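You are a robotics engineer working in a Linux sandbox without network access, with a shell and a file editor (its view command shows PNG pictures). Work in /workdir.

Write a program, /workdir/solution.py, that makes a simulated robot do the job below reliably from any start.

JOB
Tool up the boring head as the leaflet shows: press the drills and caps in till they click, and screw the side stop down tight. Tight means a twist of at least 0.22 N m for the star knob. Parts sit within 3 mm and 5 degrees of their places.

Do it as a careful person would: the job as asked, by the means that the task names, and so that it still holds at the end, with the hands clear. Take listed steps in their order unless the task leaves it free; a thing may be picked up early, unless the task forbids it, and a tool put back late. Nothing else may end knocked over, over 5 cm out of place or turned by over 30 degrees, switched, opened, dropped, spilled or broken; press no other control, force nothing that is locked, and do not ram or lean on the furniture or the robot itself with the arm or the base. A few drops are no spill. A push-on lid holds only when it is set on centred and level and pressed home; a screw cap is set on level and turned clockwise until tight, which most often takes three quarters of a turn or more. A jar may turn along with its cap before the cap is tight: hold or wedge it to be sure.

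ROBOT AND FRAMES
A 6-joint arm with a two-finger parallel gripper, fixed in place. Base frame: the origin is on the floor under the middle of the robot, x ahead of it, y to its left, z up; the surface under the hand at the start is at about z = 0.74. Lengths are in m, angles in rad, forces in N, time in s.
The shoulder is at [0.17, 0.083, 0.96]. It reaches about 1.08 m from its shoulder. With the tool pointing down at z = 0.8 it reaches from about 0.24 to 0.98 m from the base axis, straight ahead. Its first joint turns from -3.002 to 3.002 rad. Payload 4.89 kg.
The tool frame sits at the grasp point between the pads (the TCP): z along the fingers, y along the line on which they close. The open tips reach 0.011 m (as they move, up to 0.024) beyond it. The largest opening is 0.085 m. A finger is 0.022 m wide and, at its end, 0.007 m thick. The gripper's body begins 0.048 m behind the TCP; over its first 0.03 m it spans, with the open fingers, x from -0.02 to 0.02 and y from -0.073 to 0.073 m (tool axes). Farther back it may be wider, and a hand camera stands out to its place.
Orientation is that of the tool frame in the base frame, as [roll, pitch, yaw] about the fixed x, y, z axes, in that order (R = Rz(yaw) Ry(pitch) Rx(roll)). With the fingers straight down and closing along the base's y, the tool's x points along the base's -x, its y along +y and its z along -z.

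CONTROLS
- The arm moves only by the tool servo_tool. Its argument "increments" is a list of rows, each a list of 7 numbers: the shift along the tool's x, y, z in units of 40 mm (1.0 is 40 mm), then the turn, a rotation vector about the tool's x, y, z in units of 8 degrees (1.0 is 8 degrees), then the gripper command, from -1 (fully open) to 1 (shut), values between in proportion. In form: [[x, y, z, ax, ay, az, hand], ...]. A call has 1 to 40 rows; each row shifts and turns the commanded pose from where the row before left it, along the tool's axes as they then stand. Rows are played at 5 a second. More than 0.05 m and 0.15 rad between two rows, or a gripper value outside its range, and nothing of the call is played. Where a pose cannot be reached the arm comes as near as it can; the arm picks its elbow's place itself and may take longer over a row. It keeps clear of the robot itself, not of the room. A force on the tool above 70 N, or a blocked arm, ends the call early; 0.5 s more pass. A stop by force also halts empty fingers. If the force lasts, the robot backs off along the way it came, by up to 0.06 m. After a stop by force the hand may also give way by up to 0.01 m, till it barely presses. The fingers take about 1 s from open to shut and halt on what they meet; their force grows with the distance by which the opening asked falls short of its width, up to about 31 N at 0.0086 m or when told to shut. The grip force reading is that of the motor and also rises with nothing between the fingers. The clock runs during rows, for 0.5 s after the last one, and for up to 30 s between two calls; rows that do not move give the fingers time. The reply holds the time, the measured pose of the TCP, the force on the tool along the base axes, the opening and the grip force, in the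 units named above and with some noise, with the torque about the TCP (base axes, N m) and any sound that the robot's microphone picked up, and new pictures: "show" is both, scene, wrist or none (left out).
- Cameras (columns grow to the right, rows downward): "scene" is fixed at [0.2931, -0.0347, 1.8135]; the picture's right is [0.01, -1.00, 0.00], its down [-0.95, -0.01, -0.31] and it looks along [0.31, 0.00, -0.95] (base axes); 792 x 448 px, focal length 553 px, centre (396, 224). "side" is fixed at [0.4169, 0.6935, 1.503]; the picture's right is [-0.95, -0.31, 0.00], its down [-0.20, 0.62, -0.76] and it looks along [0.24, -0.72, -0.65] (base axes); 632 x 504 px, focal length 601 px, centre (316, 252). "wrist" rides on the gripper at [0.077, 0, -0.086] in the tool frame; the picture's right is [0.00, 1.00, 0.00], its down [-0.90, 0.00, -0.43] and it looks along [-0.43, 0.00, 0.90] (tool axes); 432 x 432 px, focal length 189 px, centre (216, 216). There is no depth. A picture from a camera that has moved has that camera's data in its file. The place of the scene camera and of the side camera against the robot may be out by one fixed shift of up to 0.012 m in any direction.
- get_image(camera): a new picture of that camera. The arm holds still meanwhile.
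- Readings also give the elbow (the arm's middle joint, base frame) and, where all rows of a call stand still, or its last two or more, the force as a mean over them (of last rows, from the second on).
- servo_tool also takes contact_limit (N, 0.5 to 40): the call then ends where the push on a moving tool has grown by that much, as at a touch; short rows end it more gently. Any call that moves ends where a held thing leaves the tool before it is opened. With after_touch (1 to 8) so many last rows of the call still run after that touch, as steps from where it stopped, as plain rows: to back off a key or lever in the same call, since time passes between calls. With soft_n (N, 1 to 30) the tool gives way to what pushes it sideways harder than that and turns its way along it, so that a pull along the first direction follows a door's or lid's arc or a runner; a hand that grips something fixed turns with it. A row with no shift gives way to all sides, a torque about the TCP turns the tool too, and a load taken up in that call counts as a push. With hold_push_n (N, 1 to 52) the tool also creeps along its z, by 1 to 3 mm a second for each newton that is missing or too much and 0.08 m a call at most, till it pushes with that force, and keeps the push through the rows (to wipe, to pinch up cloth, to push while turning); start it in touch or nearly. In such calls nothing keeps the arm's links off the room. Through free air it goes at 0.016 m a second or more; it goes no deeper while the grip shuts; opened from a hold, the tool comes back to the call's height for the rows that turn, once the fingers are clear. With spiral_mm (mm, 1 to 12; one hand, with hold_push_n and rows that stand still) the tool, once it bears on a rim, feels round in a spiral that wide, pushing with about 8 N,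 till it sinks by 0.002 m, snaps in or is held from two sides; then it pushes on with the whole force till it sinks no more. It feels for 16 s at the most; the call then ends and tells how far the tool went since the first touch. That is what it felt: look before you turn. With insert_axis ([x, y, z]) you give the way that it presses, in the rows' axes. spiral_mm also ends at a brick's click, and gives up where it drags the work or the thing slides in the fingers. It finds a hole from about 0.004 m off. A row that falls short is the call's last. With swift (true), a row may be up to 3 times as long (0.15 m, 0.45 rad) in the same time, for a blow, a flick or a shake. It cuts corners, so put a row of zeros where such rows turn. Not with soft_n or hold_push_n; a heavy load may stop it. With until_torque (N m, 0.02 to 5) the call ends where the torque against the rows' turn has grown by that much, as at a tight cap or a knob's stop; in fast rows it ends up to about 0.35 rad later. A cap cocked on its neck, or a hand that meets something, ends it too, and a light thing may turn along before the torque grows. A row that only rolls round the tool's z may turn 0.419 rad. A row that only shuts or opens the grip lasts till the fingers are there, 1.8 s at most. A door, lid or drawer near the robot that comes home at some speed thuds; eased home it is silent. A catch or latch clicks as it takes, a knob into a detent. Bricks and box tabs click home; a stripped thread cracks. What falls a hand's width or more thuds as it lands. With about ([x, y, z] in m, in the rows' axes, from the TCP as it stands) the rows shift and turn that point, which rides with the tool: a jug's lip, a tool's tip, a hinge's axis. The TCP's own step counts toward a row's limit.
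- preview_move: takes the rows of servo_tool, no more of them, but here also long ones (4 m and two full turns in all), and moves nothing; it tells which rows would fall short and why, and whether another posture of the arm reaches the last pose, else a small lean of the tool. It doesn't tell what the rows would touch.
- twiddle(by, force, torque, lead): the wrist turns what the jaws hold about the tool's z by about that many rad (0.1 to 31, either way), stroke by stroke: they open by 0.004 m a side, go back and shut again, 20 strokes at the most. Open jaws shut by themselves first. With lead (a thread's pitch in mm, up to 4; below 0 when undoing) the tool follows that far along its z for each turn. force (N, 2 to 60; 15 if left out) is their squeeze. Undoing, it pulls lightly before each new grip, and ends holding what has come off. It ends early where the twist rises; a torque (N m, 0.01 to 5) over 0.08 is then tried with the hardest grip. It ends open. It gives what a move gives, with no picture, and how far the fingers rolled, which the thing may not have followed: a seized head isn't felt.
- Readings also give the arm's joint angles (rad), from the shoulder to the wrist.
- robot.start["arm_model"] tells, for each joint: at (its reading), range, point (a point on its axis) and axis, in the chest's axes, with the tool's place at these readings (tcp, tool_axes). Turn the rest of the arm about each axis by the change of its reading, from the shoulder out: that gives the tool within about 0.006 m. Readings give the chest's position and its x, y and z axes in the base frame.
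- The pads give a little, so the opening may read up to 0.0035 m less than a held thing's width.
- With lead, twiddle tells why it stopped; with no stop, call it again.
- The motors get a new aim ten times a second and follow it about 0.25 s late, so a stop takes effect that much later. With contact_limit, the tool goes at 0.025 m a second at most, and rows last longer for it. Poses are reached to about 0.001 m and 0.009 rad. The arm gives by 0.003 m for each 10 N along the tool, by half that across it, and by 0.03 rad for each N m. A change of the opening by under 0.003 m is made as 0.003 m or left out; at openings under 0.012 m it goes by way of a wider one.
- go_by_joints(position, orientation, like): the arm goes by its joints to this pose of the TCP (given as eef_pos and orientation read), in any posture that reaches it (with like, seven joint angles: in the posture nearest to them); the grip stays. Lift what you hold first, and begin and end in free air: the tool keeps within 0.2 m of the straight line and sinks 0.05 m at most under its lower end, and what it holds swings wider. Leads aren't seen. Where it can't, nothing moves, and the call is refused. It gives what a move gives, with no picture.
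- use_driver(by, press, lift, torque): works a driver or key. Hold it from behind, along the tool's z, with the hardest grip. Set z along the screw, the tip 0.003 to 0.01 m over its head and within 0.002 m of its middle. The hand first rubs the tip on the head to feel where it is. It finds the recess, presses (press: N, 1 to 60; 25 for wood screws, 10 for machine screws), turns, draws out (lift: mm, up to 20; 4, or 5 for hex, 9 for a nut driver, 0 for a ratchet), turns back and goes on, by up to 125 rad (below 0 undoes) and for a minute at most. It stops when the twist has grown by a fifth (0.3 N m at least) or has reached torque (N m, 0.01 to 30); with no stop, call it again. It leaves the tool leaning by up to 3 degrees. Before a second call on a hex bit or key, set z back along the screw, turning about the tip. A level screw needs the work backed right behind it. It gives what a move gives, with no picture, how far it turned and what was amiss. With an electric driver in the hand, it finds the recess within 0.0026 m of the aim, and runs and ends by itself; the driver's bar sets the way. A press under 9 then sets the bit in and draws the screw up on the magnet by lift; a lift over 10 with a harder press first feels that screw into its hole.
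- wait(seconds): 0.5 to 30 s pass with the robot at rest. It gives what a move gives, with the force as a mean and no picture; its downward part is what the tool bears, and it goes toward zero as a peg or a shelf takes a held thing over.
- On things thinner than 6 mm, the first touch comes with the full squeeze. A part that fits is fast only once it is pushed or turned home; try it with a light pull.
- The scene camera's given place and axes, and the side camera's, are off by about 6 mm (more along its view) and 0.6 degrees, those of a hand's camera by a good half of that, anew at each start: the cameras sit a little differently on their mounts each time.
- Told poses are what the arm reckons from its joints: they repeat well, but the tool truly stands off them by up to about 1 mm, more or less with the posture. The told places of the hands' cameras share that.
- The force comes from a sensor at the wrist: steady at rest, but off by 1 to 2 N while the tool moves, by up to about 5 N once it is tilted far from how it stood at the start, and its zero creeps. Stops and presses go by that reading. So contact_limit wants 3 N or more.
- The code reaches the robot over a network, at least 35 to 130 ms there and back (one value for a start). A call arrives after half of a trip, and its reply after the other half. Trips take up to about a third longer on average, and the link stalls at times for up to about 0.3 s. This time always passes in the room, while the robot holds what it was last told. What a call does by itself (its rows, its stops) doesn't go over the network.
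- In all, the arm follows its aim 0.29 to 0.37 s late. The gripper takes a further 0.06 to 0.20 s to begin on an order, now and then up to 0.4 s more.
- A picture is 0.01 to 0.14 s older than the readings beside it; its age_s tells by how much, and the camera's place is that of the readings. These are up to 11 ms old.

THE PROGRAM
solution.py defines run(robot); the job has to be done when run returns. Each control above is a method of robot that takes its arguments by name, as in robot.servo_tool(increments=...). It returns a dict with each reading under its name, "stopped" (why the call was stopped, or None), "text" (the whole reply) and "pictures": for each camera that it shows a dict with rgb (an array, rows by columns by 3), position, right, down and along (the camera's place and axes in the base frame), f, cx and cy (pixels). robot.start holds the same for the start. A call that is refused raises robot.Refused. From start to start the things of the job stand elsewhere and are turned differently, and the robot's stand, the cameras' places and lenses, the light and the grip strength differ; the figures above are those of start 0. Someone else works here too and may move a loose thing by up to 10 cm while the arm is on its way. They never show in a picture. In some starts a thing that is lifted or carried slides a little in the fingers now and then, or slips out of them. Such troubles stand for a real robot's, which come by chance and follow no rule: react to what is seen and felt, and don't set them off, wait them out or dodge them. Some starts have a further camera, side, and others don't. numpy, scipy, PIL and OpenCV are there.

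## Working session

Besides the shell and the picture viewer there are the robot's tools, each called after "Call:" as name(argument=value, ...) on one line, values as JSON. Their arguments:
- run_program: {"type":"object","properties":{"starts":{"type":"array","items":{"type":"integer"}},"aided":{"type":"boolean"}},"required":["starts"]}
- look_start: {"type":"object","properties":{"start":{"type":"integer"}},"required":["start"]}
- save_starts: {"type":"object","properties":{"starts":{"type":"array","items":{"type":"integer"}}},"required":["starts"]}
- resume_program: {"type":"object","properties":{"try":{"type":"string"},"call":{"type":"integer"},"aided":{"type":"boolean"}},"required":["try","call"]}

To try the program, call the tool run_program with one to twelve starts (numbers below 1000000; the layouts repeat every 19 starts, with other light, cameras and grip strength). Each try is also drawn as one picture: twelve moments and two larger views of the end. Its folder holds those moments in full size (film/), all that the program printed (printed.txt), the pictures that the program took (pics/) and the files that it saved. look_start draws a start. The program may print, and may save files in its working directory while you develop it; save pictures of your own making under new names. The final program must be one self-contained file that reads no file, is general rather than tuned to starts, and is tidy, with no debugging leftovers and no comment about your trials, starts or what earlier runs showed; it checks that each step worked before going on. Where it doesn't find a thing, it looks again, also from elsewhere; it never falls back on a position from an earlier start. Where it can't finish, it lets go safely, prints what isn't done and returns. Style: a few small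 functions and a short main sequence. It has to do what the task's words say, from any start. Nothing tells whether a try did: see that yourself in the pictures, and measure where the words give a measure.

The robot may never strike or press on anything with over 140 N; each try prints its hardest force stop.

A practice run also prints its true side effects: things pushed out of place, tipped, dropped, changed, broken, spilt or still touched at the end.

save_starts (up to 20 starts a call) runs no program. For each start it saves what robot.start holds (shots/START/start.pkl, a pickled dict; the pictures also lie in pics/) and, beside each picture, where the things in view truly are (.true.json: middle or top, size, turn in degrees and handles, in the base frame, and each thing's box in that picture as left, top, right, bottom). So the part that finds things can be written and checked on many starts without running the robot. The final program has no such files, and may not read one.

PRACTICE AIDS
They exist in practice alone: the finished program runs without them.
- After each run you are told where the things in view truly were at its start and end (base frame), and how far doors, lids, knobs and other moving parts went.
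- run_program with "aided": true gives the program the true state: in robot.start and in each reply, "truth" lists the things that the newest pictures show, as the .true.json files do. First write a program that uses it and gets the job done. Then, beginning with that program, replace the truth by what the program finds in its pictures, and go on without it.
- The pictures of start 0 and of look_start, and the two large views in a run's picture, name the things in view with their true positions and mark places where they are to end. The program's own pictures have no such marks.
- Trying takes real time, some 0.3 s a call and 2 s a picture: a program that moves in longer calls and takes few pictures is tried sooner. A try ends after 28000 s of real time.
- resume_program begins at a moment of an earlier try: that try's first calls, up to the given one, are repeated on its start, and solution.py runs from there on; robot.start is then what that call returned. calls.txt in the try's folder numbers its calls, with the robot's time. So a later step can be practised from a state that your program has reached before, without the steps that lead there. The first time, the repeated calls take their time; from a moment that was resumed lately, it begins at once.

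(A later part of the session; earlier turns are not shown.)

```bash
cd /workdir && cat src/d_things.py src/e_head.py src/f_cell.py
```

```text
# ---------------------------------------------------------------- the things
# A shape is a list of convex pieces. Its origin is the middle of its foot, as it stands when fitted.
# The head's lies under the middle of its row of chucks: x to the back, y towards chuck 1.

def cylinder(radius, low, high, x=0.0, y=0.0):
    return np.array([[x + radius * np.cos(a), y + radius * np.sin(a), z]
                     for z in (low, high) for a in np.arange(16) * np.pi / 8])


def box(xs, ys, zs):
    return grid((*xs, 2), (*ys, 2), (*zs, 2))


def tent(depth, width, height):
    """A standing card, in level slices."""
    levels = [box((z * np.tan(30 * DEG) - depth / 2, depth / 2 - 0.04 * z / height), (-width / 2, width / 2), (z, z))
              for z in np.linspace(0, height, 9)]
    return [np.vstack(pair) for pair in zip(levels, levels[1:])]


def drill(size):
    return [cylinder(0.005, 0, SHANK), cylinder(0.0095, SHANK, 0.039), cylinder(size / 2, 0.039, 0.078)]


SHANK, DECK, CHUCK_TOP, STUD_TOP, RACK_TOP, BLOCK = 0.015, 0.058, 0.076, 0.091, 0.022, 0.018
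BORES = np.array([[0, 0.112 - 0.032 * i, CHUCK_TOP] for i in range(8)])
DOTS = BORES + [-0.0215, -0.0058, DECK - CHUCK_TOP]
STUD = np.array([0, -0.174, DECK])
SIZES = {"thick": 0.015, "medium": 0.008, "thin": 0.005}
SLOTS = np.array([[0, 0.042 * i - 0.063, RACK_TOP] for i in range(4)])

HEAD = ([box((-0.042, 0.042), (-0.212, 0.157), (0, 0.006)), box((-0.033, 0.033), (-0.198, 0.136), (0, DECK)),
         cylinder(0.007, 0, 0.011, 0.032, 0.147), cylinder(0.007, 0, 0.011, -0.032, -0.202),
         cylinder(0.004, DECK, STUD_TOP, *STUD[:2]), cylinder(0.003, DECK, 0.067, 0.0125, -0.154)]
        + [cylinder(0.012, DECK, CHUCK_TOP, *bore[:2]) for bore in BORES])
RACK = [box((-0.0225, 0.0225), (-0.0875, 0.0875), (0, RACK_TOP))]
CAP = [cylinder(0.005, 0, SHANK), cylinder(0.01, SHANK, 0.032)]
STOP = [box((-0.022, 0.022), (-0.016, 0.03), (0, BLOCK)), box((-0.022, 0.022), (0.024, 0.03), (0, 0.028))]
KNOB = ([cylinder(0.009, 0, 0.013), cylinder(0.009, 0.013, 0.02), cylinder(0.013, 0.02, 0.032)]
        + [apply(turn(z=k * 72 * DEG), cylinder(0.006, 0.02, 0.032, 0.0135)) for k in range(5)])


class Thing:
    def __init__(self, name, shape, paint, pose=None, ways=4, handle=0, tilts=((0, 0),), bit=None):
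        """ways: from how many sides it can be gripped; handle: by which piece; tilts: how it can rest on the bench,
        as turns about x and y in degrees; bit: the coloured end of a drill, as a thing of its own."""
        self.name, self.shape, self.paint, self.pose = name, shape, paint, pose
        self.ways, self.handle, self.bit, self.seated = ways, handle, bit, False
        turns = [turn(x * DEG, y * DEG) for x, y in tilts]
        self.rests = [shift(*-self.middle(tilt)[:2], -self.points(tilt)[:, 2].min()) @ tilt for tilt in turns]

    def pieces(self, pose=None):
        return [apply(self.pose if pose is None else pose, piece) for piece in self.shape]

    def points(self, pose=None):
        return np.vstack(self.pieces(pose))

    def middle(self, pose=None):
        points = np.vstack(self.shape)
        return apply(self.pose if pose is None else pose, (points.min(0) + points.max(0)) / 2)

    def blocks(self):
        rows = []
        for piece in self.pieces():
            outline = cv2.convexHull(np.float32(piece[:, :2] * 1000))
            (x, y), (long, wide), angle = cv2.minAreaRect(outline)
            rounding = min(long, wide) if cv2.contourArea(outline) < 0.82 * long * wide else 0
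            rows.append([x / 1000, y / 1000, angle * DEG, (long - rounding) / 2000, (wide - rounding) / 2000,
                         rounding / 2000, piece[:, 2].max()])
        return rows


def make_drill(thickness, colour):
    shape = drill(SIZES[thickness])
    return Thing(f"{thickness} {colour} drill", shape, "drill", ways=24, handle=1,
                 tilts=((0, 93 if thickness == "thick" else 90), (0, 0)), bit=Thing("bit", shape[2:], colour))


def make_loose_parts():
    return [Thing("side stop", STOP, "red", tilts=((0, 0), (0, 90), (0, -90), (90, 0), (-90, 0), (166, 0))),
            Thing("star knob", KNOB, "black", ways=10, handle=1, tilts=((0, 0), (0, -90), (0, -69), (0, 180))),
            *(Thing(name, CAP, "white", ways=24, handle=1, tilts=((0, 90), (0, 0), (0, 180)))
              for name in ("first cap", "second cap"))]


# ---------------------------------------------------------------- finding things in pictures

def masked(pictures, paint, others=()):
    """Each picture with its evidence for a paint, which is nil where the hand or other things are seen."""
    pieces = [piece for other in others for piece in other.pieces()
              if other.shape is not RACK or paint not in ("drill", "white")]
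    return [(picture, picture.evidence(paint) * (1 - (cv2.dilate(picture.cover(pieces), None) | picture.fingers)))
            for picture in pictures]


def likeness(thing, pose, views, margin):
    """A function that rates poses near this one: 1 if the paint just fills the outline in all views."""
    windows = []
    for picture, evidence in views:
        camera, affine = picture.window(thing.points(pose), margin)
        patch = cv2.warpAffine(evidence, affine, camera.shape[::-1], flags=cv2.INTER_LINEAR | cv2.WARP_INVERSE_MAP)
        rim = max(0.003, 2.5 / picture.scale(thing.middle(pose))) * camera.scale(thing.middle(pose))
        windows.append((camera, patch, cv2.getStructuringElement(cv2.MORPH_ELLIPSE, (2 * round(rim) + 1,) * 2)))

    def rate(pose):
        total, weight, pieces = 0.0, 0.2, thing.pieces(pose)
        for camera, patch, disc in windows:
            inside = camera.cover(pieces)
            for sign, mask in ((1, inside), (-1, cv2.dilate(inside, disc) - inside)):
                total += sign * cv2.mean(patch, mask)[0]
                weight += 0.2 + 0.8 * cv2.mean(np.abs(patch), mask)[0]
        return total / (weight - 0.2)
    return rate


def moved(thing, pose, x, y, yaw):
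    middle = thing.middle(pose)
    return shift(x, y) @ shift(*middle) @ turn(z=yaw) @ shift(*-middle) @ pose


def fit(thing, pose, views, step, turns=1):
    """Slides and turns a thing to where it best fits the views. Returns how well it fits, and the pose."""
    radius = np.ptp(np.vstack(thing.shape), axis=0).max() / 2
    rate = likeness(thing, pose, views, 3 * step + (0.5 * radius if turns > 1 else 0.004))
    finest = 0.15 / max(picture.scale(thing.middle(pose)) for picture, _ in views)

    def climb(pose, step, last, moves):
        best = rate(pose)
        while step >= last:
            tries = [moved(thing, pose, *move * [step, step, step / radius]) for move in moves]
            scores = [rate(one) for one in tries]
            if max(scores) > best:
                best, pose = max(scores), tries[np.argmax(scores)]
            else:
                step /= 2
        return best, pose
    starts = [moved(thing, pose, 0, 0, 2 * np.pi * k / turns) for k in range(turns)]
    best, pose = max((climb(start, step, step / 4, np.vstack([np.eye(3), -np.eye(3)])) for start in starts), key=first)
    return climb(pose, step / 2, finest, grid(*[(-1, 1, 3)] * 3)) if best > 0.3 else (best, pose)


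def fit_freely(thing, pose, views):
    """The same for a thing that may lean on something, which takes two views."""
    rate, middle = likeness(thing, pose, views, 0.025), thing.middle(pose)

    def place(values):
        return shift(*middle + values[:3]) @ turn(*values[3:] / 0.03) @ shift(*-middle) @ pose
    values = np.zeros(6)
    for step in (0.008, 0.003):
        options = {"initial_simplex": values + step * np.eye(7, 6), "xatol": 0.0003, "fatol": 1}
        values = minimize(lambda values: -rate(place(values)), values, method="Nelder-Mead", options=options).x
    return rate(place(values)), place(values)


def search(thing, picture, others, within):
    """The ways in which a thing may rest on the bench, or in or on a rack, best first: (how well it fits, pose)."""
    views = masked([picture], thing.paint, others)
    racks = [row for other in others if other.shape is RACK for row in other.blocks()]
    size = np.sort(np.ptp(np.vstack(thing.shape), axis=0))
    area, found = size[1] * size[2] * 1e6, []
    for place in filter(within, picture.blobs(views[0][1] > 0.2, TABLE + size[0] / 2, 0.12 * area, 4 * area)):
        starts = [flat(*place[:2], 0) @ rest for rest in thing.rests]
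        if racks and clearance([[*place, 0]], racks) < 0.01:
            starts += [shift(z=RACK_TOP) @ start for start in starts] + [flat(*place[:2], 0, TABLE + RACK_TOP - SHANK)]
        found += [fit(thing, start, views, min(size[2] / 10, 0.006), turns=12) for start in starts]
    return sorted(found, key=first, reverse=True)


def spot_head(picture):
    """The head's rough pose from the four orange dots on its label, or None."""
    orange = picture.evidence("orange") > 0
    dots = picture.blobs(orange, TABLE + DECK, 25, 300)
    paint = grid((0.022, 0.022, 1), (-0.19, 0.11, 12), (DECK, DECK, 1))
    best, best_score = None, 2.2
    for a, b in product(dots, dots):
        if abs(np.linalg.norm(a - b) - 0.192) < 0.014:
            pose = flat(*(a + b)[:2] / 2, np.arctan2(*(a - b)[1::-1]) - np.pi / 2)
            pose = pose @ shift(*-DOTS[1::2, :2].mean(0))
            score = (picture.sample(orange, apply(pose, DOTS[1::2])).mean()
                     + picture.sample(picture.light < -0.6, apply(pose, DOTS[::2])).mean()
                     + picture.sample(picture.blue > 0.25, apply(pose, paint)).mean())
            if score > best_score:
                best, best_score = pose, score
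    return best


def find_disc(picture, channel, point, radius, reach):
    """Finds a level disc near a point that is darker in the channel than its rim: how well it shows, and its offset."""
    half = round((radius + reach + 0.002) / 0.0002)
    offsets = grid((-half, half, 2 * half + 1), (-half, half, 2 * half + 1), (0, 0, 1)) * 0.0002
    if picture.sample(picture.fingers, point + offsets[::37], outside=1).any():
        return 0.0, np.zeros(3)
    patch = picture.sample(channel, point + offsets).reshape(2 * half + 1, -1)
    edge = round((radius + 0.002) / 0.0002)
    beyond = (np.hypot(*np.mgrid[-edge:edge + 1, -edge:edge + 1]) * 0.0002 - radius) / 0.0007
    kernel = beyond * np.exp(-beyond ** 2 / 2)
    match = cv2.matchTemplate(patch, kernel.astype(np.float32), cv2.TM_CCOEFF_NORMED)
    found = np.array(np.unravel_index(np.argmax(match), match.shape))
    if match.max() < 0.15 or found.min() == 0 or found.max() == len(match) - 1:
        return 0.0, np.zeros(3)
    return match.max(), np.r_[(found - len(match) // 2) * 0.0002, 0]


def hole_offset(pictures, point, radius):
    """How well a hole shows near a point in several pictures, and its offset from the point."""
    scores, offsets = zip(*(find_disc(picture, picture.light, point, radius, 0.003) for picture in pictures))
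    return np.mean(scores), np.dot(scores, offsets) / max(sum(scores), 0.1)


def calibrate(pictures, head):
    """Fits the head's pose and the hand camera's true seat to the dots and bores in several pictures."""
    def unpack(values):
        fix = shift(*values[4:7]) @ turn(*values[7:])
        for picture in pictures:
            picture.pose = picture.told @ fix
        return head @ flat(*values[:3], z=values[3]), fix

    def misfit(values):
        pose = unpack(values)[0]
        errors = [picture.project(apply(pose, point)) - pixel for picture, point, pixel in marks]
        return np.r_[np.ravel(errors) / 0.3, values[3] / 0.001, values[4:7] / 0.004, values[7:] / 0.007]

    discs = ([(point, 0.0062, "blue") for point in DOTS[1::2]] + [(point, 0.0062, "light") for point in DOTS[::2]]
             + [(point, 0.0053, "light") for point in BORES])
    values = np.zeros(10)
    for chosen, reach in ((discs[:4], 0.014), (discs, 0.003), (discs, 0.002)):
        pose = unpack(values)[0]
        marks = []
        for picture, (point, radius, channel) in product(pictures, chosen):
            score, offset = find_disc(picture, getattr(picture, channel), apply(pose, point), radius, reach)
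            if score:
                marks.append((picture, point, picture.project(apply(pose, point) + offset)))
        if len(marks) < 0.4 * len(chosen) * len(pictures):
            raise Trouble("the head's marks are not to be seen")
        result = least_squares(misfit, values, loss="soft_l1", x_scale=0.001)
        values = result.x
    if np.median(np.abs(result.fun)) > 3:
        raise Trouble("the pictures of the head do not agree")
    return unpack(values)



# ---------------------------------------------------------------- getting about and looking

class Cell:
    """The arm, its cameras and what is known of the things round it."""

    def __init__(self, robot):
        self.robot, self.arm, self.things = robot, Arm(robot), []
        self.hand_fix, self.scene_fix = np.eye(4), np.eye(4)
        self.head = self.add(Thing("head", HEAD, "paper"))
        self.slots, self.parts, self.held, self.in_hand = [], {}, None, None

    def add(self, thing):
        self.things.append(thing)
        return thing

    def others(self, *but):
        return [thing for thing in self.things if thing.pose is not None and thing not in (*but, self.held)]

    def blocks(self, *but):
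        return np.array([[0, 0, 0, 3, 3, 0, TABLE]] + [row for thing in self.others(*but) for row in thing.blocks()])

    def load(self):
        """What the hand holds, as spheres in the tool frame."""
        points = self.held.points(self.in_hand) if self.held else np.zeros((0, 3))
        return np.column_stack([points, np.zeros(len(points))])

    def picture(self):
        shot = self.robot.get_image(camera="wrist")["pictures"]["wrist"]
        return Picture(shot, self.hand_fix, hand_pieces(self.arm.pose, self.arm.reply["finger_gap"]))

    def scene(self):
        return Picture(self.robot.get_image(camera="scene")["pictures"]["scene"], self.scene_fix)

    def routes(self, start, goal):
        """Lists of corners to try, best first. What is held goes low along the open front of the bench if it can."""
        def level(pose, height):
            return raised(pose, height - pose[2, 3])

        def out_to(pose, lane):
            depth = apply(inverse(self.head.pose), pose[:3, 3])[0]
            return shift(*-max(depth + lane, 0) * self.head.pose[:3, 0]) @ pose

        def drawn_in(pose, pull):
            bearing = self.arm.bearing(pose[:3, 3])
            return shift(-pull * np.cos(bearing), -pull * np.sin(bearing)) @ pose
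        low = min(start[2, 3], goal[2, 3])
        if self.held and distance(start[:3, 3], goal[:3, 3]) > 0.05:
            for top, lane in product(low + np.arange(4) * 0.015, (0.11, 0.14, 0.17)):
                a, b = out_to(start, lane), out_to(goal, lane)
                yield start, level(a, max(top, a[2, 3])), level(a, top), level(b, top), level(b, max(top, b[2, 3])), goal
        for rise, pull in sorted(product(np.arange(6) * 0.035, np.arange(2 if self.held else 4) * 0.07), key=sum):
            yield start, *(level(drawn_in(pose, pull), max(low + rise, pose[2, 3])) for pose in (start, goal)), goal

    def way(self, goal):
        """A path to the goal that keeps clear of everything, or None."""
        arm, blocks, load = self.arm, self.blocks(), self.load()

        def room(pose):
            return arm.room(pose, arm.gap, blocks, load)
        margin = min(0.015, room(arm.aim) - 0.002, room(goal) - 0.002)
        for corners in self.routes(arm.aim, goal):
            legs = [ends for ends in zip(corners, corners[1:]) if sum(apart(*ends)) > 1e-4]
            if all(room(pose) > (0.015 if 0 < leg < len(legs) - 1 else margin)
                   for leg, ends in enumerate(legs) for pose in arm.between(*ends, 0.015)):
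                step = 0.02 if self.held else 0.04
                return [pose for ends in legs for pose in arm.between(*ends, step) + [ends[1]]] or [goal]
        return None

    def travel(self, goal):
        path = self.way(goal)
        stopped = self.arm.play(path) if path else "no free way"
        if stopped:
            raise Trouble(f"the arm did not get there: {stopped}")

    def look(self, target, heading, slant, distance):
        """A picture of the target, from as near to the wished view as the hand can get."""
        blocks = self.blocks()
        views = grid((-180, 165, 24), (-45, 45, 10), (-25, 55, 9), (0, 0.09, 4)) * [DEG, DEG, DEG, 1]
        views = views[np.abs(views[:, 2] - views[:, 1] - 15 * DEG) < 25 * DEG]
        costs = np.abs(views - [0, 0, slant, 0]) @ [0.5, 0.7, 3, 8]
        for swing, lean, tilt, more in views[np.argsort(costs)]:
            ray, tool = hand(heading + swing, tilt)[:3, 2], hand(heading + swing, lean)
            tool[:3, 3] = target - (distance + more) * ray - (tool @ CAMERA)[:3, 3]
            sight = np.column_stack([target - np.outer(np.linspace(0.04, distance, 8), ray), np.full(8, 0.005)])
            if self.arm.room(tool, self.arm.gap, blocks, self.load()) > 0.02 and clearance(sight, blocks) > 0:
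                if self.way(tool):
                    self.travel(tool)
                    return self.picture()
        raise Trouble("there is no room to look from")

    def overviews(self):
        """Pictures of the whole bench: the fixed camera's with the arm out of its way, then the hand's from high up."""
        here = self.arm.bearing(self.arm.aim[:3, 3])
        ahead = here if self.head.pose is None else self.arm.bearing(self.head.pose[:3, 3])

        def station(bearing, radius, lean):
            place = self.arm.shoulder[:2] + radius * np.array([np.cos(bearing), np.sin(bearing)])
            self.travel(shift(*place, TABLE + 0.34) @ hand(bearing, lean))
        for side in (1, -1) if here > ahead else (-1, 1):
            station(ahead + 0.8 * side, 0.55, 0)
            yield self.scene()
        for swing in (0.6, 0.3, 0, -0.3, -0.6):
            for radius in (0.5, 0.68):
                station(ahead + swing, radius, 0)
                yield self.picture()

    def within(self, place):
        """Whether a place belongs to the work area round the head."""
        return (np.abs(apply(inverse(self.head.pose), place)[:2] - [0, -0.03]) < [0.35, 0.65]).all()
```

```bash
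cd /workdir && cat src/g_survey.py src/h_plan.py src/i_do.py; cat dev.py dbg.py t_plan.py
```

```text
# ---------------------------------------------------------------- the survey

def find_cards(cell, picture):
    for name, shape in (("leaflet", tent(0.193, 0.42, 0.265)), ("set-up card", tent(0.143, 0.36, 0.179))):
        card = Thing(name, shape, "paper")
        views = [(picture, masked(picture, card.paint, cell.others()))]
        score, card.pose = max((fit(card, cell.head.pose @ shift(0.24, y), views, 0.03)
                                for y in np.linspace(-0.45, 0.45, 10)), key=first)
        if score < 0.6:
            raise Trouble(f"the {name} is not to be seen")
        cell.add(card)


def find_head(cell):
    """Finds the head and the cards, and calibrates both cameras on the head."""
    cell.head.pose = spot_head(Picture(cell.robot.start["pictures"]["scene"]))
    for overview in cell.overviews():
        cell.things[1:] = []
        rough = spot_head(overview)
        if rough is None:
            continue
        try:
            cell.head.pose = rough
            find_cards(cell, overview)
            pictures = [cell.look(apply(rough, [0, y, CHUCK_TOP]), yaw_of(rough) + swing * DEG, slant * DEG, 0.15)
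                        for y, swing, slant in ((0, 0, 15), (0.04, 75, 15), (0, 0, 45), (-0.06, -75, 15), (-0.08, 0, 25))]
            near = next((pose for pose in map(spot_head, pictures) if pose is not None), rough)
            cell.head.pose, cell.hand_fix = calibrate(pictures, near)
        except Trouble:
            continue
        correction = cell.head.pose @ inverse(rough)
        for card in cell.things[1:]:
            card.pose = correction @ card.pose
        overview.pose = correction @ overview.pose
        cell.scene_fix = inverse(overview.told) @ overview.pose
        return overview
    raise Trouble("the head was not found")


def sight(cell, thing, picture, least=0.6):
    """Sets a thing's pose to its best place in the picture, if there is one."""
    found = search(thing, [picture], cell.others(thing), cell.within)
    if found and found[0][0] > least:
        thing.pose = found[0][1]
    return found and found[0][0] > least


def seek(cell, thing):
    """Looks over the bench for a thing whose place isn't known."""
    thing.pose = None
    if not any(sight(cell, thing, picture) for picture in cell.overviews()):
        raise Trouble(f"the {thing.name} was not found")


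def survey_rack(cell, rack):
    """Measures a rack. Returns, for each slot, the pose of a drill in it and the pictures that show it."""
    pictures = [cell.look(rack.middle() + 0.02 * UP, yaw_of(cell.head.pose) + swing, 35 * DEG, 0.19) for swing in (0.45, -0.45)]
    for step in (0.004, 0.001):
        drills = [Thing("drill", drill(0.015), None, rack.pose @ shift(*slot - SHANK * UP)) for slot in SLOTS]
        views = [(picture, masked(picture, rack.paint, cell.others(rack) + drills)) for picture in pictures]
        score, rack.pose = fit(rack, rack.pose, views, step)
    if score < 0.6:
        raise Trouble("a rack is not where it seemed to be")
    return pictures


def survey_drills(cell, racks):
    """Tells which drill stands in which slot of the racks."""
    drills = [Thing(f"{thickness} {paint} drill", drill(size), paint, ways=24, handle=1, bare=2)
              for thickness, size in SIZES.items() for paint in ("black", "orange")]
    pictures = [survey_rack(cell, rack) for rack in racks]
    scores = np.zeros((len(drills), len(racks), len(SLOTS)))
    for d, r, s in np.ndindex(scores.shape):
        pose = racks[r].pose @ shift(*SLOTS[s] - SHANK * UP)
        views = [(picture, masked(picture, drills[d].paint, [])) for picture in pictures[r]]
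        scores[d, r, s] = likeness(drills[d], pose, views, 0.005)(pose)
    for rack, shown, empty in zip(racks, pictures, scores.max(0).argmin(1)):
        rack.pose = shift(*hole_offset(shown, apply(rack.pose, SLOTS[empty]), 0.0053)[1]) @ rack.pose
        cell.slots += [rack.pose @ shift(*slot - SHANK * UP) for slot in SLOTS]
    scores = scores.reshape(len(drills), -1)
    for d, s in zip(*linear_sum_assignment(-scores)):
        cell.add(drills[d]).pose = cell.slots[s] if scores[d, s] > 0.15 else None
    return drills


def survey(cell):
    """Finds everything. Returns the parts to be fitted, by name."""
    overview = find_head(cell)
    racks = [Thing("rack", RACK, "brown") for _ in range(2)]
    loose = [Thing("side stop", STOP, "red"), Thing("star knob", KNOB, "black", ways=10, handle=1)]
    loose += [Thing(name, CAP, "white", ways=24, handle=1, rests=[lying(CAP, turn(y=np.pi / 2))])
              for name in ("first cap", "second cap")]
    for thing in racks + loose:
        if not sight(cell, cell.add(thing), overview):
            seek(cell, thing)
    return {part.name: part for part in loose + survey_drills(cell, racks)}


# ---------------------------------------------------------------- choosing grasps

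Move = namedtuple("Move", "grip width opening goal")
LEANS = np.array([0, 12, -12, 24, -24, 35, -35, 45, -45, 53, -53]) * DEG
HOVER, RELEASE, MOST_LEAN = 0.05, 0.008, 56 * DEG


def upright(pose):
    return pose[2, 2] > 0.9


def spins(pose, count=24):
    return [shift(*pose[:3, 3]) @ turn(z=2 * np.pi * k / count) @ shift(*-pose[:3, 3]) @ pose for k in range(count)]


def lean_of(tool):
    return np.arccos(np.clip(-tool[2, 2], -1, 1))


def strain(arm, tool, gap, blocks):
    """The cost of working at a pose: it grows with lack of room, and is infinite if it can't be done."""
    if arm.links(raised(tool, HOVER + 0.03)) is None or arm.room(tool, gap, blocks) < 0.001:
        return np.inf
    lack = 1 - min(arm.room(raised(tool, 0.006), gap, blocks) / 0.008, 1)
    return 4 * lack ** 2 + 0.05 * abs(wrap(yaw_of(tool) + np.pi - arm.bearing(tool[:3, 3])))


def grasps(part, pose):
    """The grips on a part that rests at this pose, cheapest first: (cost, tool pose, width)."""
    points, low = np.vstack(part.pieces(pose)), part.pieces(pose)[part.handle][:, 2].min() + 0.003
    on_end = abs(pose[2, 2]) > 0.9
    yaw, ways = (yaw_of(pose), part.ways) if on_end else (np.arctan2(pose[1, 2], pose[0, 2]), 24)
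    found = []
    for way in range(ways):
        frame = turn(z=yaw + np.pi / 2 + 2 * np.pi * way / ways)
        ahead, across, _ = (points @ frame[:3, :3]).T
        touches = [(ahead[side].min() + ahead[side].max()) / 2
                   for side in (across < across.min() + 0.0006, across > across.max() - 0.0006)]
        square, width = on_end or way % 12 == 6, np.ptp(across)
        if np.ptp(touches) > 0.013 or width > OPEN - 0.01:
            continue
        for lean, off in product(LEANS if square else LEANS[:5], (0,) if on_end else (0, 0.003, -0.003)):
            height = low + 0.01 * np.cos(lean) + 0.011 * abs(np.sin(lean))
            tool = (frame @ shift(np.mean(touches) + off, across.min() + width / 2, height) @ hand(0, lean)
                    @ shift(z=0.01 - tip_reach(width)))
            found.append((abs(lean) + lean ** 2 + 30 * abs(off) + 5 * width + (0 if square else 0.5), tool, width))
    return sorted(found, key=first)


def plan(cell, part, pose, goals, most_lean=MOST_LEAN, enough=0.1):
    """The cheapest move that takes a part from this pose to one of the goals, or None."""
    blocks, own = cell.blocks(part), Thing(part.name, part.shape, None, pose).blocks()
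    best, move = np.inf, None
    for cost, tool, width in grasps(part, pose):
        grip = inverse(pose) @ tool
        leans = [lean_of(goal @ grip) for goal in goals]
        options = [(lean + lean ** 2, goal) for lean, goal in zip(leans, goals) if lean < most_lean and cost + lean < best]
        if options:
            extra, opening = min((more + strain(cell.arm, tool, min(width + slack, OPEN), np.vstack([blocks, own])), width + slack)
                                 for slack, more in ((0.016, 0), (0.009, 0.3)))
            for more, goal in options:
                total = cost + extra + more
                if total < best - enough:
                    total += strain(cell.arm, goal @ grip, width + RELEASE, blocks)
                    if total < best:
                        best, move = total, Move(grip, width, opening, goal)
    return move


def stages(cell, part):
    """Where a part may be put down on its way, group by group: (resting pose, poses to let go at)."""
    if part.ways == 24:
        taken = [other.pose[:3, 3] for other in cell.others(part)]
        yield [(slot, spins(raised(slot, 0.005))) for slot in cell.slots
               if np.linalg.norm(taken - slot[:3, 3], axis=1).min() > 0.01]
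    blocks = cell.blocks(part)[1:]
    spots = apply(cell.head.pose, grid((-0.2, -0.14, 2), (-0.21, 0.21, 7), (0, 0, 1)))
    spots = sorted(spots, key=lambda spot: -min(clearance(np.r_[spot, 0][None], blocks), 0.12) + abs(spot[0] - 0.65) / 10)
    for rest in part.rests:
        poses = [flat(*spot[:2], yaw, cell.head.pose[2, 3]) @ rest for spot in spots[:2] for yaw in np.arange(8) * 45 * DEG]
        yield [(pose, [pose]) for pose in poses]


def next_move(cell, part, goals, most_lean):
    """The first move of the shortest chain of moves that brings a part to a goal, and whether it is the last."""
    move = plan(cell, part, part.pose, goals, most_lean)
    if move:
        return move, True
    for group in stages(cell, part):
        goals = [pose for rest, poses in group if plan(cell, part, rest, goals, most_lean, enough=99) for pose in poses]
        most_lean = MOST_LEAN
        move = plan(cell, part, part.pose, goals)
        if move:
            return move, False
    raise Trouble(f"there is no way to grip the {part.name}")


# ---------------------------------------------------------------- taking parts and setting them down

STIFFNESS = 2500


def on_bench(part):
    return part.pose is not None and np.vstack(part.pieces())[:, 2].min() < TABLE + 0.004


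def distance(a, b):
    return np.linalg.norm((a - b)[:2])


def by_hole(stop, pictures, views):
    """The stop's outline is nearly square: its hole tells which way it faces, and exactly where it is."""
    options = []
    for k in range(4):
        pose = fit(stop, moved(stop, stop.pose, 0, 0, k * np.pi / 2), views, 0.002)[1]
        score, offset = hole_offset(pictures, apply(pose, BLOCK * UP), 0.0043)
        options.append((score, shift(*offset / 2) @ pose))
    return max(options, key=first)[1]


def refit(cell, part, pictures):
    """Fits a part anew to pictures that show it. Returns how well it fits."""
    views = [(picture, masked(picture, part.paint, cell.others(part))) for picture in pictures]
    score, part.pose = fit(part, part.pose, views, 0.002)
    if part.shape is STOP and upright(part.pose):
        part.pose = by_hole(part, pictures, views)
    return score


def locate(cell, part):
    """Looks closely at a loose part, wherever it has got to. Returns the picture."""
    for attempt in range(5):
        if part.pose is None:
            seek(cell, part)
        if not on_bench(part):
            return None
        expected = part.middle()
        picture = cell.look(expected, cell.arm.bearing(expected) + 0.8 * attempt, 0, 0.17)
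        found = search(part, [picture], cell.others(part), lambda place: distance(place, expected) < 0.15)
        part.pose = max(((score - 2 * distance(part.middle(pose), expected), pose) for score, pose in found if score > 0.6),
                        key=first, default=(0, None))[1]
        if part.pose is not None and distance(part.middle(), expected) < 0.025:
            refit(cell, part, [picture])
            return picture
    raise Trouble(f"the {part.name} could not be made out")


def still_there(cell, part, earlier):
    """A last look before the fingers go down."""
    picture = cell.picture()
    if not earlier:
        return likeness(part, part.pose, [(picture, masked(picture, part.paint, []))], 0.005)(part.pose) > 0.2
    score, pose = fit(part, part.pose, [(picture, masked(picture, part.paint, cell.others(part)))], 0.002)
    if score < 0.45 or distance(part.middle(pose), part.middle()) > 0.006:
        return False
    refit(cell, part, [earlier, picture])
    return True


def headroom(part, tool):
    """How far the hand has to rise for its fingertips to be above a part."""
    return np.clip(np.vstack(part.pieces())[:, 2].max() + 0.036 - tool[2, 3], 0.04, HOVER + 0.03)


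def descend(arm, tool, force=8):
    """Goes straight down to a pose, or till it touches. Returns by how much it fell short."""
    arm.aim = arm.pose
    arm.line(tool, contact_limit=force)
    return arm.pose[2, 3] - tool[2, 3]


def rise(arm, height):
    arm.line(raised(arm.aim, height))
    arm.aim = arm.pose


def take(cell, part, move, earlier):
    arm, tool = cell.arm, part.pose @ move.grip
    arm.gap = move.opening
    cell.travel(raised(tool, headroom(part, tool)))
    if not still_there(cell, part, earlier):
        if not earlier:
            part.pose = None
        raise Trouble(f"the {part.name} is not where it was")
    if descend(arm, part.pose @ move.grip) > 0.002:
        raise Trouble(f"the fingers met something beside the {part.name}")
    gap = arm.grip(0)
    if gap < 0.006:
        raise Trouble(f"the fingers missed the {part.name}")
    cell.held, cell.in_hand = part, inverse(arm.pose) @ part.pose
    rise(arm, 0.035)


def feel_in(arm):
    """Feels round for the hole and pushes the part into it."""
    arm.play([arm.aim] * 3, hold_push_n=12, spiral_mm=4, insert_axis=(-arm.aim[2, :3]).tolist())
    push = max(arm.reply["wrist_force"][2], 0) / STIFFNESS
    arm.aim = raised(arm.pose, -push)
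    arm.line(raised(arm.aim, push))


def let_go(cell):
    arm = cell.arm
    arm.grip(arm.reply["finger_gap"] + RELEASE)
    part, cell.held = cell.held, None
    rise(arm, headroom(part, arm.pose))


def put(cell, goal, home=False):
    """Carries the held part to a pose and lowers it till it rests there; home: on the head."""
    arm, part = cell.arm, cell.held
    tool = goal @ inverse(cell.in_hand)
    cell.travel(raised(tool, HOVER))
    cell.picture()
    if arm.reply["finger_gap"] < 0.004:
        raise Trouble(f"the {part.name} slipped out")
    slot = next((slot for slot in cell.slots if apart(slot, goal)[0] < 0.008), None)
    if descend(arm, raised(tool, -0.002 if home else 0)) > 0.006 and (home or slot is not None):
        feel_in(arm)
        if arm.pose[2, 3] - tool[2, 3] > 0.005:
            raise Trouble(f"the {part.name} did not go in")
    part.pose = goal if slot is None else slot


def bring(cell, part, goals, most_lean=MOST_LEAN):
    """Takes a part to one of the goals, regripping it on the way if need be. It is still held at the end."""
    for _ in range(6):
        earlier = locate(cell, part)
        move, last = next_move(cell, part, goals, most_lean)
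        take(cell, part, move, earlier)
        put(cell, move.goal, last)
        if last:
            return
        let_go(cell)
    raise Trouble(f"the {part.name} could not be got hold of")


def recover(cell):
    """Gets the hand free and empty after a step that went wrong."""
    arm, part = cell.arm, cell.held
    arm.aim = arm.pose
    arm.line(raised(arm.aim, 0.03), contact_limit=15)
    if part and arm.reply["finger_gap"] > 0.004:
        try:
            put(cell, part.pose)
        except Trouble:
            part.pose = None
        let_go(cell)
    elif part:
        part.pose = cell.held = None
        cell.look(arm.pose[:3, 3] * [1, 1, 0] + TABLE * UP, arm.bearing(arm.pose[:3, 3]), 0, 0.24)


def press(cell, part):
    """Presses on a part's top with the shut fingers till it clicks."""
    arm, blocks = cell.arm, cell.blocks(part)
    top = apply(part.pose, np.vstack(part.shape)[:, 2].max() * UP)
    tool = min(spins(shift(*top + tip_reach(0) * UP) @ hand(0)),
               key=lambda pose: strain(arm, pose, 0, blocks) + 0.1 * apart(pose, arm.aim)[1])
    arm.grip(0)
    cell.travel(raised(tool, 0.015))
    for force in (20, 40):
        descend(arm, raised(tool, -0.025), force)
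        arm.line(raised(tool, 0.015))
        if "snap" in str(arm.sounds):
            return
    raise Trouble(f"the {part.name} did not click")


def fit_pin(cell, part, chuck):
    cell.arm.sounds.clear()
    bring(cell, part, spins(cell.head.pose @ shift(*BORES[chuck - 1] - SHANK * UP)))
    let_go(cell)
    if "snap" not in str(cell.arm.sounds):
        press(cell, part)


def fit_stop(cell, part):
    bring(cell, part, [cell.head.pose @ shift(*STUD)])
    let_go(cell)


def fit_knob(cell, part):
    arm = cell.arm
    bring(cell, part, spins(cell.head.pose @ shift(*STUD[:2], STUD_TOP - 0.003)), most_lean=DEG)
    for _ in range(5):
        arm.note(cell.robot.twiddle(by=31, force=15, torque=0.3, lead=1.25))
        if "twist" in arm.reply["text"]:
            break
    arm.aim, arm.gap, cell.held = arm.pose, arm.reply["finger_gap"], None
    rise(arm, HOVER)


LEAFLET = [("thick black drill", fit_pin, 1), ("thick orange drill", fit_pin, 8),
           ("medium orange drill", fit_pin, 2), ("medium black drill", fit_pin, 7),
           ("thin orange drill", fit_pin, 4), ("thin black drill", fit_pin, 5),
           ("first cap", fit_pin, 3), ("second cap", fit_pin, 6), ("side stop", fit_stop), ("star knob", fit_knob)]


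def persist(cell, step, *arguments):
    for _ in range(3):
        try:
            return step(cell, *arguments)
        except Trouble as trouble:
            print(f"Trying again: {trouble}.")
            recover(cell)
    raise Trouble("three tries failed")


def run(robot):
    cell = Cell(robot)
    parts = survey(cell)
    for name, step, *where in LEAFLET[:-1]:
        try:
            persist(cell, step, parts[name], *where)
        except Trouble as trouble:
            print("SKIPPED", name, trouble)


# ================= dev logging =================
import time as _time, pickle as _pickle, traceback as _tb
np.set_printoptions(precision=4, suppress=True, linewidth=200)
_S = {"cell": None, "log": []}
def _mm(v): return np.round(np.asarray(v) * 1e3, 1).tolist()
def _truth(reply, cell):
    if not cell or not cell.held or "truth" not in reply: return ""
    part = cell.held; tool = measured(reply) if "eef_pos" in reply else cell.arm.pose
    want = part.middle(tool @ cell.in_hand)
    T = [t for t in reply["truth"] if t["name"].split()[-2:] == part.name.split()[-2:] and t["name"][:5] == part.name[:5] or (part.name[-3:] == "cap" == t["name"][-3:])]
    if not T: return " T:none"
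    t = min(T, key=lambda t: np.linalg.norm(t["centre"] - want))
    return f" T:inhand err tool{_mm((t['centre'] - want) @ tool[:3, :3])} tilt {t['tilt']} yaw {t['yaw']}"
class _Spy:
    def __init__(self, robot): self._r = robot; self.start = robot.start; self.Refused = robot.Refused; self.n = 0
    def __getattr__(self, name):
        f = getattr(self._r, name)
        def call(**k):
            self.n += 1; cell = _S["cell"]
            r = f(**k); o = {a: b for a, b in k.items() if a not in ("increments", "insert_axis")}
            if name == "get_image":
                _S["log"].append((self.n, k["camera"], r["pictures"][k["camera"]], cell.arm.pose, cell.arm.reply["finger_gap"], cell.hand_fix, cell.scene_fix, cell.held and (cell.held.name, cell.in_hand), [(t.name, t.pose) for t in cell.things], r.get("truth")))
                print(f"  {self.n} pic {k['camera']}{_truth(r, cell)}")
            else:
                e = inverse(cell.arm.aim) @ measured(r)
                print(f"  {self.n} {name[:5]} n={len(k.get('increments', []))} {o or ''} t={r['time']:.0f} p={np.round(r['eef_pos'], 4).tolist()} err={_mm(np.array(r['eef_pos']) - cell.arm.aim[:3, 3])} a={apart(e, np.eye(4))[1]:.3f} gap={r['finger_gap']*1e3:.1f} F={np.round(r['wrist_force']).astype(int).tolist()} {(r['stopped'] or '').replace('stopped in ','').replace('the force on the tool changed by as much as was asked; the commanded pose now lies on the row','TOUCH').replace(chr(39)+'s line, as far along as the tool got','')} {r.get('heard') or ''}{_truth(r, cell)}")
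                if name != "servo_tool" or "spiral_mm" in k or "out of reach" in r["text"]: print("      TEXT", r["text"][:900].replace("\n", " | "))
            return r
        return call
def _wrap(name):
    f = globals()[name]
    def g(*a, **k):
        t0 = _time.process_time(); nm = next((x.name for x in a if isinstance(x, Thing)), "")
        print(f"> {name} {nm}")
        try: out = f(*a, **k)
        except Trouble as e: print(f"< {name} TROUBLE {e}"); raise
        part = next((x for x in a if isinstance(x, Thing)), None)
        if name == "next_move": print(f"< last={out[1]} leans {lean_of(part.pose @ out[0].grip) / DEG:.0f} {lean_of(out[0].goal @ out[0].grip) / DEG:.0f} width {out[0].width*1e3:.1f} open {out[0].opening*1e3:.1f} goal {out[0].goal[:3, 3]} cpu {_time.process_time() - t0:.1f}")
        elif name in ("locate", "refit", "still_there", "seek", "sight"): print(f"< {name} {out if isinstance(out, (bool, float, np.bool_)) else ''} {None if part.pose is None else part.middle()}")
        elif name == "survey": print("< survey", a[0].head.pose[:3, 3], yaw_of(a[0].head.pose) / DEG, [(t.name, None if t.pose is None else _mm(apply(inverse(a[0].head.pose), t.middle())[:2])) for t in a[0].things])
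        return out
    globals()[name] = g
for _n in [n for n in ("survey", "locate", "next_move", "still_there", "refit", "take", "feel_in", "let_go", "press", "seek", "bring", "recover", "check_hand", "tighten", "inspect") if n in globals()]: _wrap(_n)
_init = Cell.__init__
def _init2(self, robot): _init(self, robot); _S["cell"] = self
Cell.__init__ = _init2
_run = run
def run(robot):
    import io, contextlib, sys
    buf = io.StringIO()
    with contextlib.redirect_stdout(buf):
        try: _run(_Spy(robot))
        except Exception: print("EXC", _tb.format_exc()[-1500:])
    open("dev.txt", "w").write(buf.getvalue())
    print("\n".join(l[:200] for l in buf.getvalue().split("\n") if l and l[0] not in " ><" or "TROUBLE" in l and l[:7] != "< bring")[-900:])
    _pickle.dump(_S["log"], open("log.pkl", "wb"))
from vis import *
import pickle, mont, sys
np.set_printoptions(precision=4, suppress=True, linewidth=200)
def load(run):
    return {l[0]:l for l in pickle.load(open(f'runs/{run}/log.pkl','rb'))}
def pic(l):
    n,cam,shot,tool,gap,hf,sf,held,things,truth=l
    return Picture(shot,hf,hand_pieces(tool,gap)) if cam=='wrist' else Picture(shot,sf)
def mk(name,pose=None):
    if 'drill' in name: t=make_drill(*name.split()[:2])
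    else: t={'head':Thing(name,HEAD,'paper'),'junk':Thing(name,[cylinder(.001,0,.001)],'paper'),'leaflet':Thing(name,tent(.193,.42,.265),'paper'),'set-up card':Thing(name,tent(.143,.36,.179),'paper'),'rack':Thing(name,RACK,'brown'),**{t.name:t for t in make_loose_parts()}}[name]
    t.pose=pose; return t
def things(l):
    out=[mk(n,p) for n,p in l[8] if p is not None]
    if l[7]:
        for t in out:
            if t.name==l[7][0]: t.pose=l[3]@l[7][1]
    return out
def panel(l,name,half=0.05,size=300,pose=None):
    p=pic(l); th=next(t for t in things(l) if t.name==name) if pose is None else mk(name,pose)
    cam,aff=p.window(np.array([th.middle()]),half,size)
    w=lambda a,f=cv2.INTER_CUBIC: cv2.warpAffine(a,aff,(size,size),flags=f|cv2.WARP_INVERSE_MAP)
    im=cv2.convertScaleAbs(w(l[2]['rgb'][:,:,::-1].copy()),alpha=1.3)
    ev=cv2.cvtColor(((w(masked([p],th.paint)[0][1],cv2.INTER_LINEAR)+1)*127).astype(np.uint8),cv2.COLOR_GRAY2BGR)
    for pc in th.pieces():
        c,_=cv2.findContours(cam.cover([pc]),cv2.RETR_LIST,cv2.CHAIN_APPROX_NONE); cv2.drawContours(ev,c,-1,(0,0,255),1)
    return [im,ev]
if __name__=='__main__':
    L=load(sys.argv[1]); ims=[];lab=[]
    for a in sys.argv[2:]:
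        n,name=a.split(':'); ims+=panel(L[int(n)],name); lab+=[n,name]
    mont.mont(ims,'v/a.png',6,1.0,lab)
from vis import *
import data, pickle, time, sys
L=data.logs(); CAL=pickle.load(open('cal.pkl','rb'))
class R: pass
def make(s):
    r=R(); r.start=pickle.load(open(f'shots/{s}/start.pkl','rb')); cell=Cell(r)
    log=L[s]; H,fix=CAL[s]; cell.head.pose=H
    l=[l for l in log if l[0]=='park'][0]; p=Picture(l[1]); p.pose=H@inverse(spot_head(p))@p.pose
    find_cards(cell,p)
    for y in (0.287,-0.343):
        rk=cell.add(Thing('rack',RACK,'brown',H@shift(0.025,y))); cell.slots+=[rk.pose@shift(*sl-SHANK*UP) for sl in SLOTS]
    P={}
    for (t,c),sl in zip(product(SIZES,('black','orange')),[1,6,3,7,5,0]):
        P[f'{t} {c} drill']=cell.add(Thing(f'{t} {c} drill',drill(SIZES[t]),c,cell.slots[sl],24,1))
    loose=[Thing("side stop", STOP, "red"), Thing("star knob", KNOB, "black", ways=10, handle=1)]+[Thing(name, CAP, "white", ways=24, handle=1, rests=[lying(CAP, turn(y=np.pi / 2))]) for name in ("first cap", "second cap")]
    for t in loose:
        sight(cell,cell.add(t),p); P[t.name]=t
        if t.pose is None: continue
        # sharpen from wrist pictures
        for l in log:
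            if l[0] in ('side stop','star knob','blanking cap') and l[0][-3:]==t.name[-3:]:
                q=Picture(l[1],fix,hand_pieces(l[2],OPEN))
                F=search(t,[q],cell.others(t),lambda x:np.linalg.norm((x-t.middle())[:2])<0.02)
                if F and F[0][0]>0.75: t.pose=F[0][1]; break
    return cell,P
def ln(T): return round(np.arccos(np.clip(-T[2,2],-1,1))/DEG*(1 if T[2,0]<=1e-6 else -1))
if __name__=='__main__':
  for s in L:
    cell,P=make(s); H=cell.head.pose; out=[]; t0=time.time()
    jobs=[(n,spins(H@shift(*BORES[b-1]-SHANK*UP)),56) for n,b in (('thick black drill',1),('thick orange drill',8),('medium orange drill',2),('medium black drill',7),('thin orange drill',4),('thin black drill',5),('first cap',3),('second cap',6))]
    jobs+=[('side stop',[H@shift(*STUD)],56),('star knob',spins(H@shift(*STUD[:2],STUD_TOP-0.003)),1)]
    for n,goals,ml in jobs:
        part=P[n]; o=n.replace(' drill','').replace(' ','')[:8]+':'
        try:
            for k in range(4):
                m,last=next_move(cell,part,goals,ml*DEG)
                a,b=part.pose@m.grip,m.goal@m.grip
                o+=f"[{ln(a)},{ln(b)} r{cell.arm.room(raised(a,.006),m.opening,cell.blocks(part))*1e3:.0f},{cell.arm.room(raised(b,.006),m.width+RELEASE,cell.blocks(part))*1e3:.0f}]"
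                part.pose=m.goal
                if last: break
                part.pose=next((sl for sl in cell.slots if apart(sl,m.goal)[0]<0.008),m.goal)
        except Trouble as e: o+=str(e)
        out.append(o)
    print(s,' '.join(out),round(time.time()-t0))
```

View /workdir/start0/pics/000_scene.png

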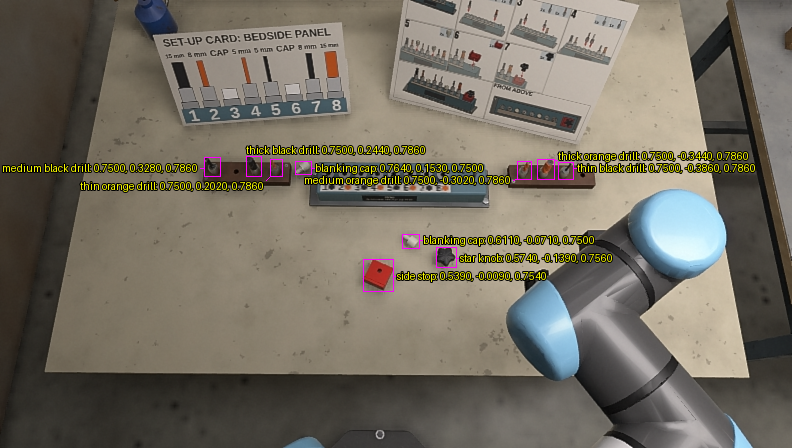

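```bash
cd /workdir && tail -32 runs/011_start5/dev.txt | cut -c1-700; cat t_drop2.py
```

```text
> let_go 
  167 servo n=1  t=318 p=[0.7749, -0.1387, 0.8214] err=[-0.2, 0.1, 0.2] a=0.007 gap=51.8 F=[0, 0, 0]   T:inhand err tool[-0.3, -0.4, -1.2] tilt 0 yaw -91.0
  168 servo n=2  t=319 p=[0.7749, -0.1388, 0.8624] err=[-0.2, 0.0, 0.0] a=0.007 gap=51.8 F=[0, 0, -1]  
> bring star knob
> locate star knob
  169 servo n=16  t=323 p=[0.6758, -0.2783, 0.8326] err=[0.5, -0.7, -0.4] a=0.004 gap=51.8 F=[0, 0, 0]  
  170 pic wrist
> refit star knob
< refit 0.8900824820935287 [ 0.6263 -0.253   0.756 ]
< locate  [ 0.6263 -0.253   0.756 ]
> next_move star knob
< last=True leans 0 0 width 36.3 open 52.3 goal [ 0.7751 -0.1458  0.8286] cpu 0.1
> take star knob
  171 servo n=3  t=324 p=[0.6276, -0.2552, 0.8184] err=[0.3, -1.0, -0.3] a=0.005 gap=51.8 F=[1, 0, 0]  
> still_there star knob
  172 pic wrist
> refit star knob
< refit 0.8997795333385107 [ 0.6263 -0.2528  0.756 ]
< still_there True [ 0.6263 -0.2528  0.756 ]
  173 servo n=1 {'contact_limit': 8} t=327 p=[0.628, -0.2542, 0.7788] err=[0.7, -0.2, 0.1] a=0.005 gap=51.8 F=[0, 0, 0]  
  174 servo n=1  t=329 p=[0.6279, -0.2541, 0.7788] err=[0.6, -0.1, 0.1] a=0.005 gap=36.0 F=[0, 1, 0]  
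  175 servo n=1  t=330 p=[0.6275, -0.2539, 0.8134] err=[0.2, 0.1, -0.3] a=0.005 gap=36.0 F=[1, 0, -1]   T:inhand err tool[-0.9, 0.8, -0.4] tilt 1 yaw -158.0
  176 servo n=19  t=334 p=[0.7746, -0.1449, 0.9169] err=[0.6, 0.2, -0.3] a=0.006 gap=36.0 F=[0, 0, -1]   T:inhand err tool[-1.1, 0.4, 0.1] tilt 1 yaw 93.0
  177 pic wrist T:inhand err tool[-0.5, 1.3, 0.1] tilt 1 yaw 93.0
  178 servo n=2 {'contact_limit': 8} t=337 p=[0.774, -0.1453, 0.8654] err=[0.0, -0.2, 0.2] a=0.008 gap=36.0 F=[0, 0, 0]   T:inhand err tool[-1.4, 1.1, -0.4] tilt 1 yaw 93.0
  179 twidd n=0 {'by': 31, 'force': 15, 'torque': 0.3, 'lead': 1.25} t=404 p=[0.7758, -0.1469, 0.8634] err=[1.8, -1.8, -1.8] a=0.868 gap=54.0 F=[0, 1, 0]   T:inhand err tool[-3.2, -3.3, 4.6] tilt 0 yaw -136.0
      TEXT time: 403.7 | eef_pos: [0.7758, -0.1469, 0.8634] | orientation: [3.129, 0.007, 0.126] | wrist_force: [0.3, 0.9, 0.0] | mean force: [0.57, 0.53, -0.02] | moment: [-0.15, 0.06, 0.0] | finger_gap: 0.054 | grip_force: 0.1 | joint angles: [-0.382, 0.693, 0.0, 1.36, 2.053, 1.585, 2.634] | elbow: [0.314, -0.0949, 1.287] | chest position: [0.0001, -0.0001, 0.96] | chest axes: [[1.0, 0.0, 0.0], [0.0, 1.0, 0.0], [0.0, 0.0, 1.0]] | fingers rolled: 16.581 | strokes: 6
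  180 twidd n=0 {'by': 31, 'force': 15, 'torque': 0.3, 'lead': 1.25} t=473 p=[0.7747, -0.145, 0.861] err=[0.7, 0.1, -4.2] a=0.860 gap=54.0 F=[0, 0, 0]   T:inhand err tool[-0.7, 1.0, 5.2] tilt 0 yaw 43.0
      TEXT time: 473.3 | eef_pos: [0.7747, -0.145, 0.861] | orientation: [3.129, 0.003, 0.134] | wrist_force: [0.2, 0.2, 0.1] | mean force: [0.56, 0.18, 0.13] | moment: [-0.05, 0.04, -0.02] | finger_gap: 0.054 | grip_force: 0.0 | joint angles: [-0.38, 0.691, 0.0, 1.37, 2.063, 1.583, 2.627] | elbow: [0.314, -0.0938, 1.2871] | chest position: [0.0001, -0.0001, 0.96] | chest axes: [[1.0, 0.0, 0.0], [0.0, 1.0, 0.0], [0.0, 0.0, 1.0]] | fingers rolled: 15.708 | strokes: 6
  181 twidd n=0 {'by': 31, 'force': 15, 'torque': 0.3, 'lead': 1.25} t=514 p=[0.7744, -0.1458, 0.8595] err=[0.4, -0.7, -5.7] a=0.163 gap=54.0 F=[0, 0, 0] the twist at the wrist rose to the torque asked for  T:inhand err tool[-2.1, 1.1, 4.7] tilt 0 yaw 39.0
      TEXT time: 514.2 | eef_pos: [0.7744, -0.1458, 0.8595] | orientation: [3.141, 0.009, 1.157] | wrist_force: [0.3, 0.3, -0.4] | mean force: [0.2, 0.37, -0.34] | moment: [-0.06, 0.06, -0.03] | finger_gap: 0.054 | grip_force: 0.0 | joint angles: [-0.384, 0.695, 0.0, 1.368, 2.061, 1.58, 1.602] | elbow: [0.315, -0.0949, 1.287] | chest position: [0.0001, -0.0001, 0.96] | chest axes: [[1.0, 0.0, 0.0], [0.0, 1.0, 0.0], [0.0, 0.0, 1.0]] | fingers rolled: 5.253 | strokes: 4 | stopped: the twist at the wrist rose to the torque asked for
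  182 servo n=2  t=515 p=[0.7747, -0.1459, 0.9093] err=[0.3, -0.1, -0.2] a=0.000 gap=54.0 F=[0, 0, 0]  
from dbg import *
C=pickle.load(open('drops.pkl','rb'))
ims=[];lab=[]
for s,name,key in [(12,'thin orange','close'),(14,'thin black','close'),(14,'medium orange','close'),(4,'thin black','close'),(8,'thick black','close'),(0,'thin black','close'),(17,'thin orange','close'),(13,'medium black','close'),(14,'thin orange','high'),(5,'thick orange','high'),(8,'medium black','high'),(2,'thin orange','high')]:
    c=next(c for c in C if c['s']==s and c['name'].startswith(name)); l=c[key] if key!='close' else c['close'][0]
    p=pic(l); part=mk(c['name']); others=[t for t in things(l) if t.name!=c['name']]
    f=search(part,p,others,lambda q:distance(q,c['centre'])<0.04)
    cam,aff=p.window(np.array([c['centre']]),0.06,260)
    w=lambda a,f=cv2.INTER_CUBIC: cv2.warpAffine(a,aff,(260,260),flags=f|cv2.WARP_INVERSE_MAP)
    ev=cv2.cvtColor(((w(masked([p],'drill',others)[0][1],cv2.INTER_LINEAR)+1)*127).astype(np.uint8),cv2.COLOR_GRAY2BGR)
    if f:
        cn,_=cv2.findContours(cam.cover(part.pieces(f[0][1])),cv2.RETR_LIST,cv2.CHAIN_APPROX_NONE); cv2.drawContours(ev,cn,-1,(0,0,255),1)
    ims+=[cv2.convertScaleAbs(w(l[2]['rgb'][:,:,::-1].copy()),alpha=1.3),ev]; lab+=[f'{s} {name}',f'{f[0][0]:.2f}' if f else '']
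mont.mont(ims,'v/a.png',6,1.0,lab)
```

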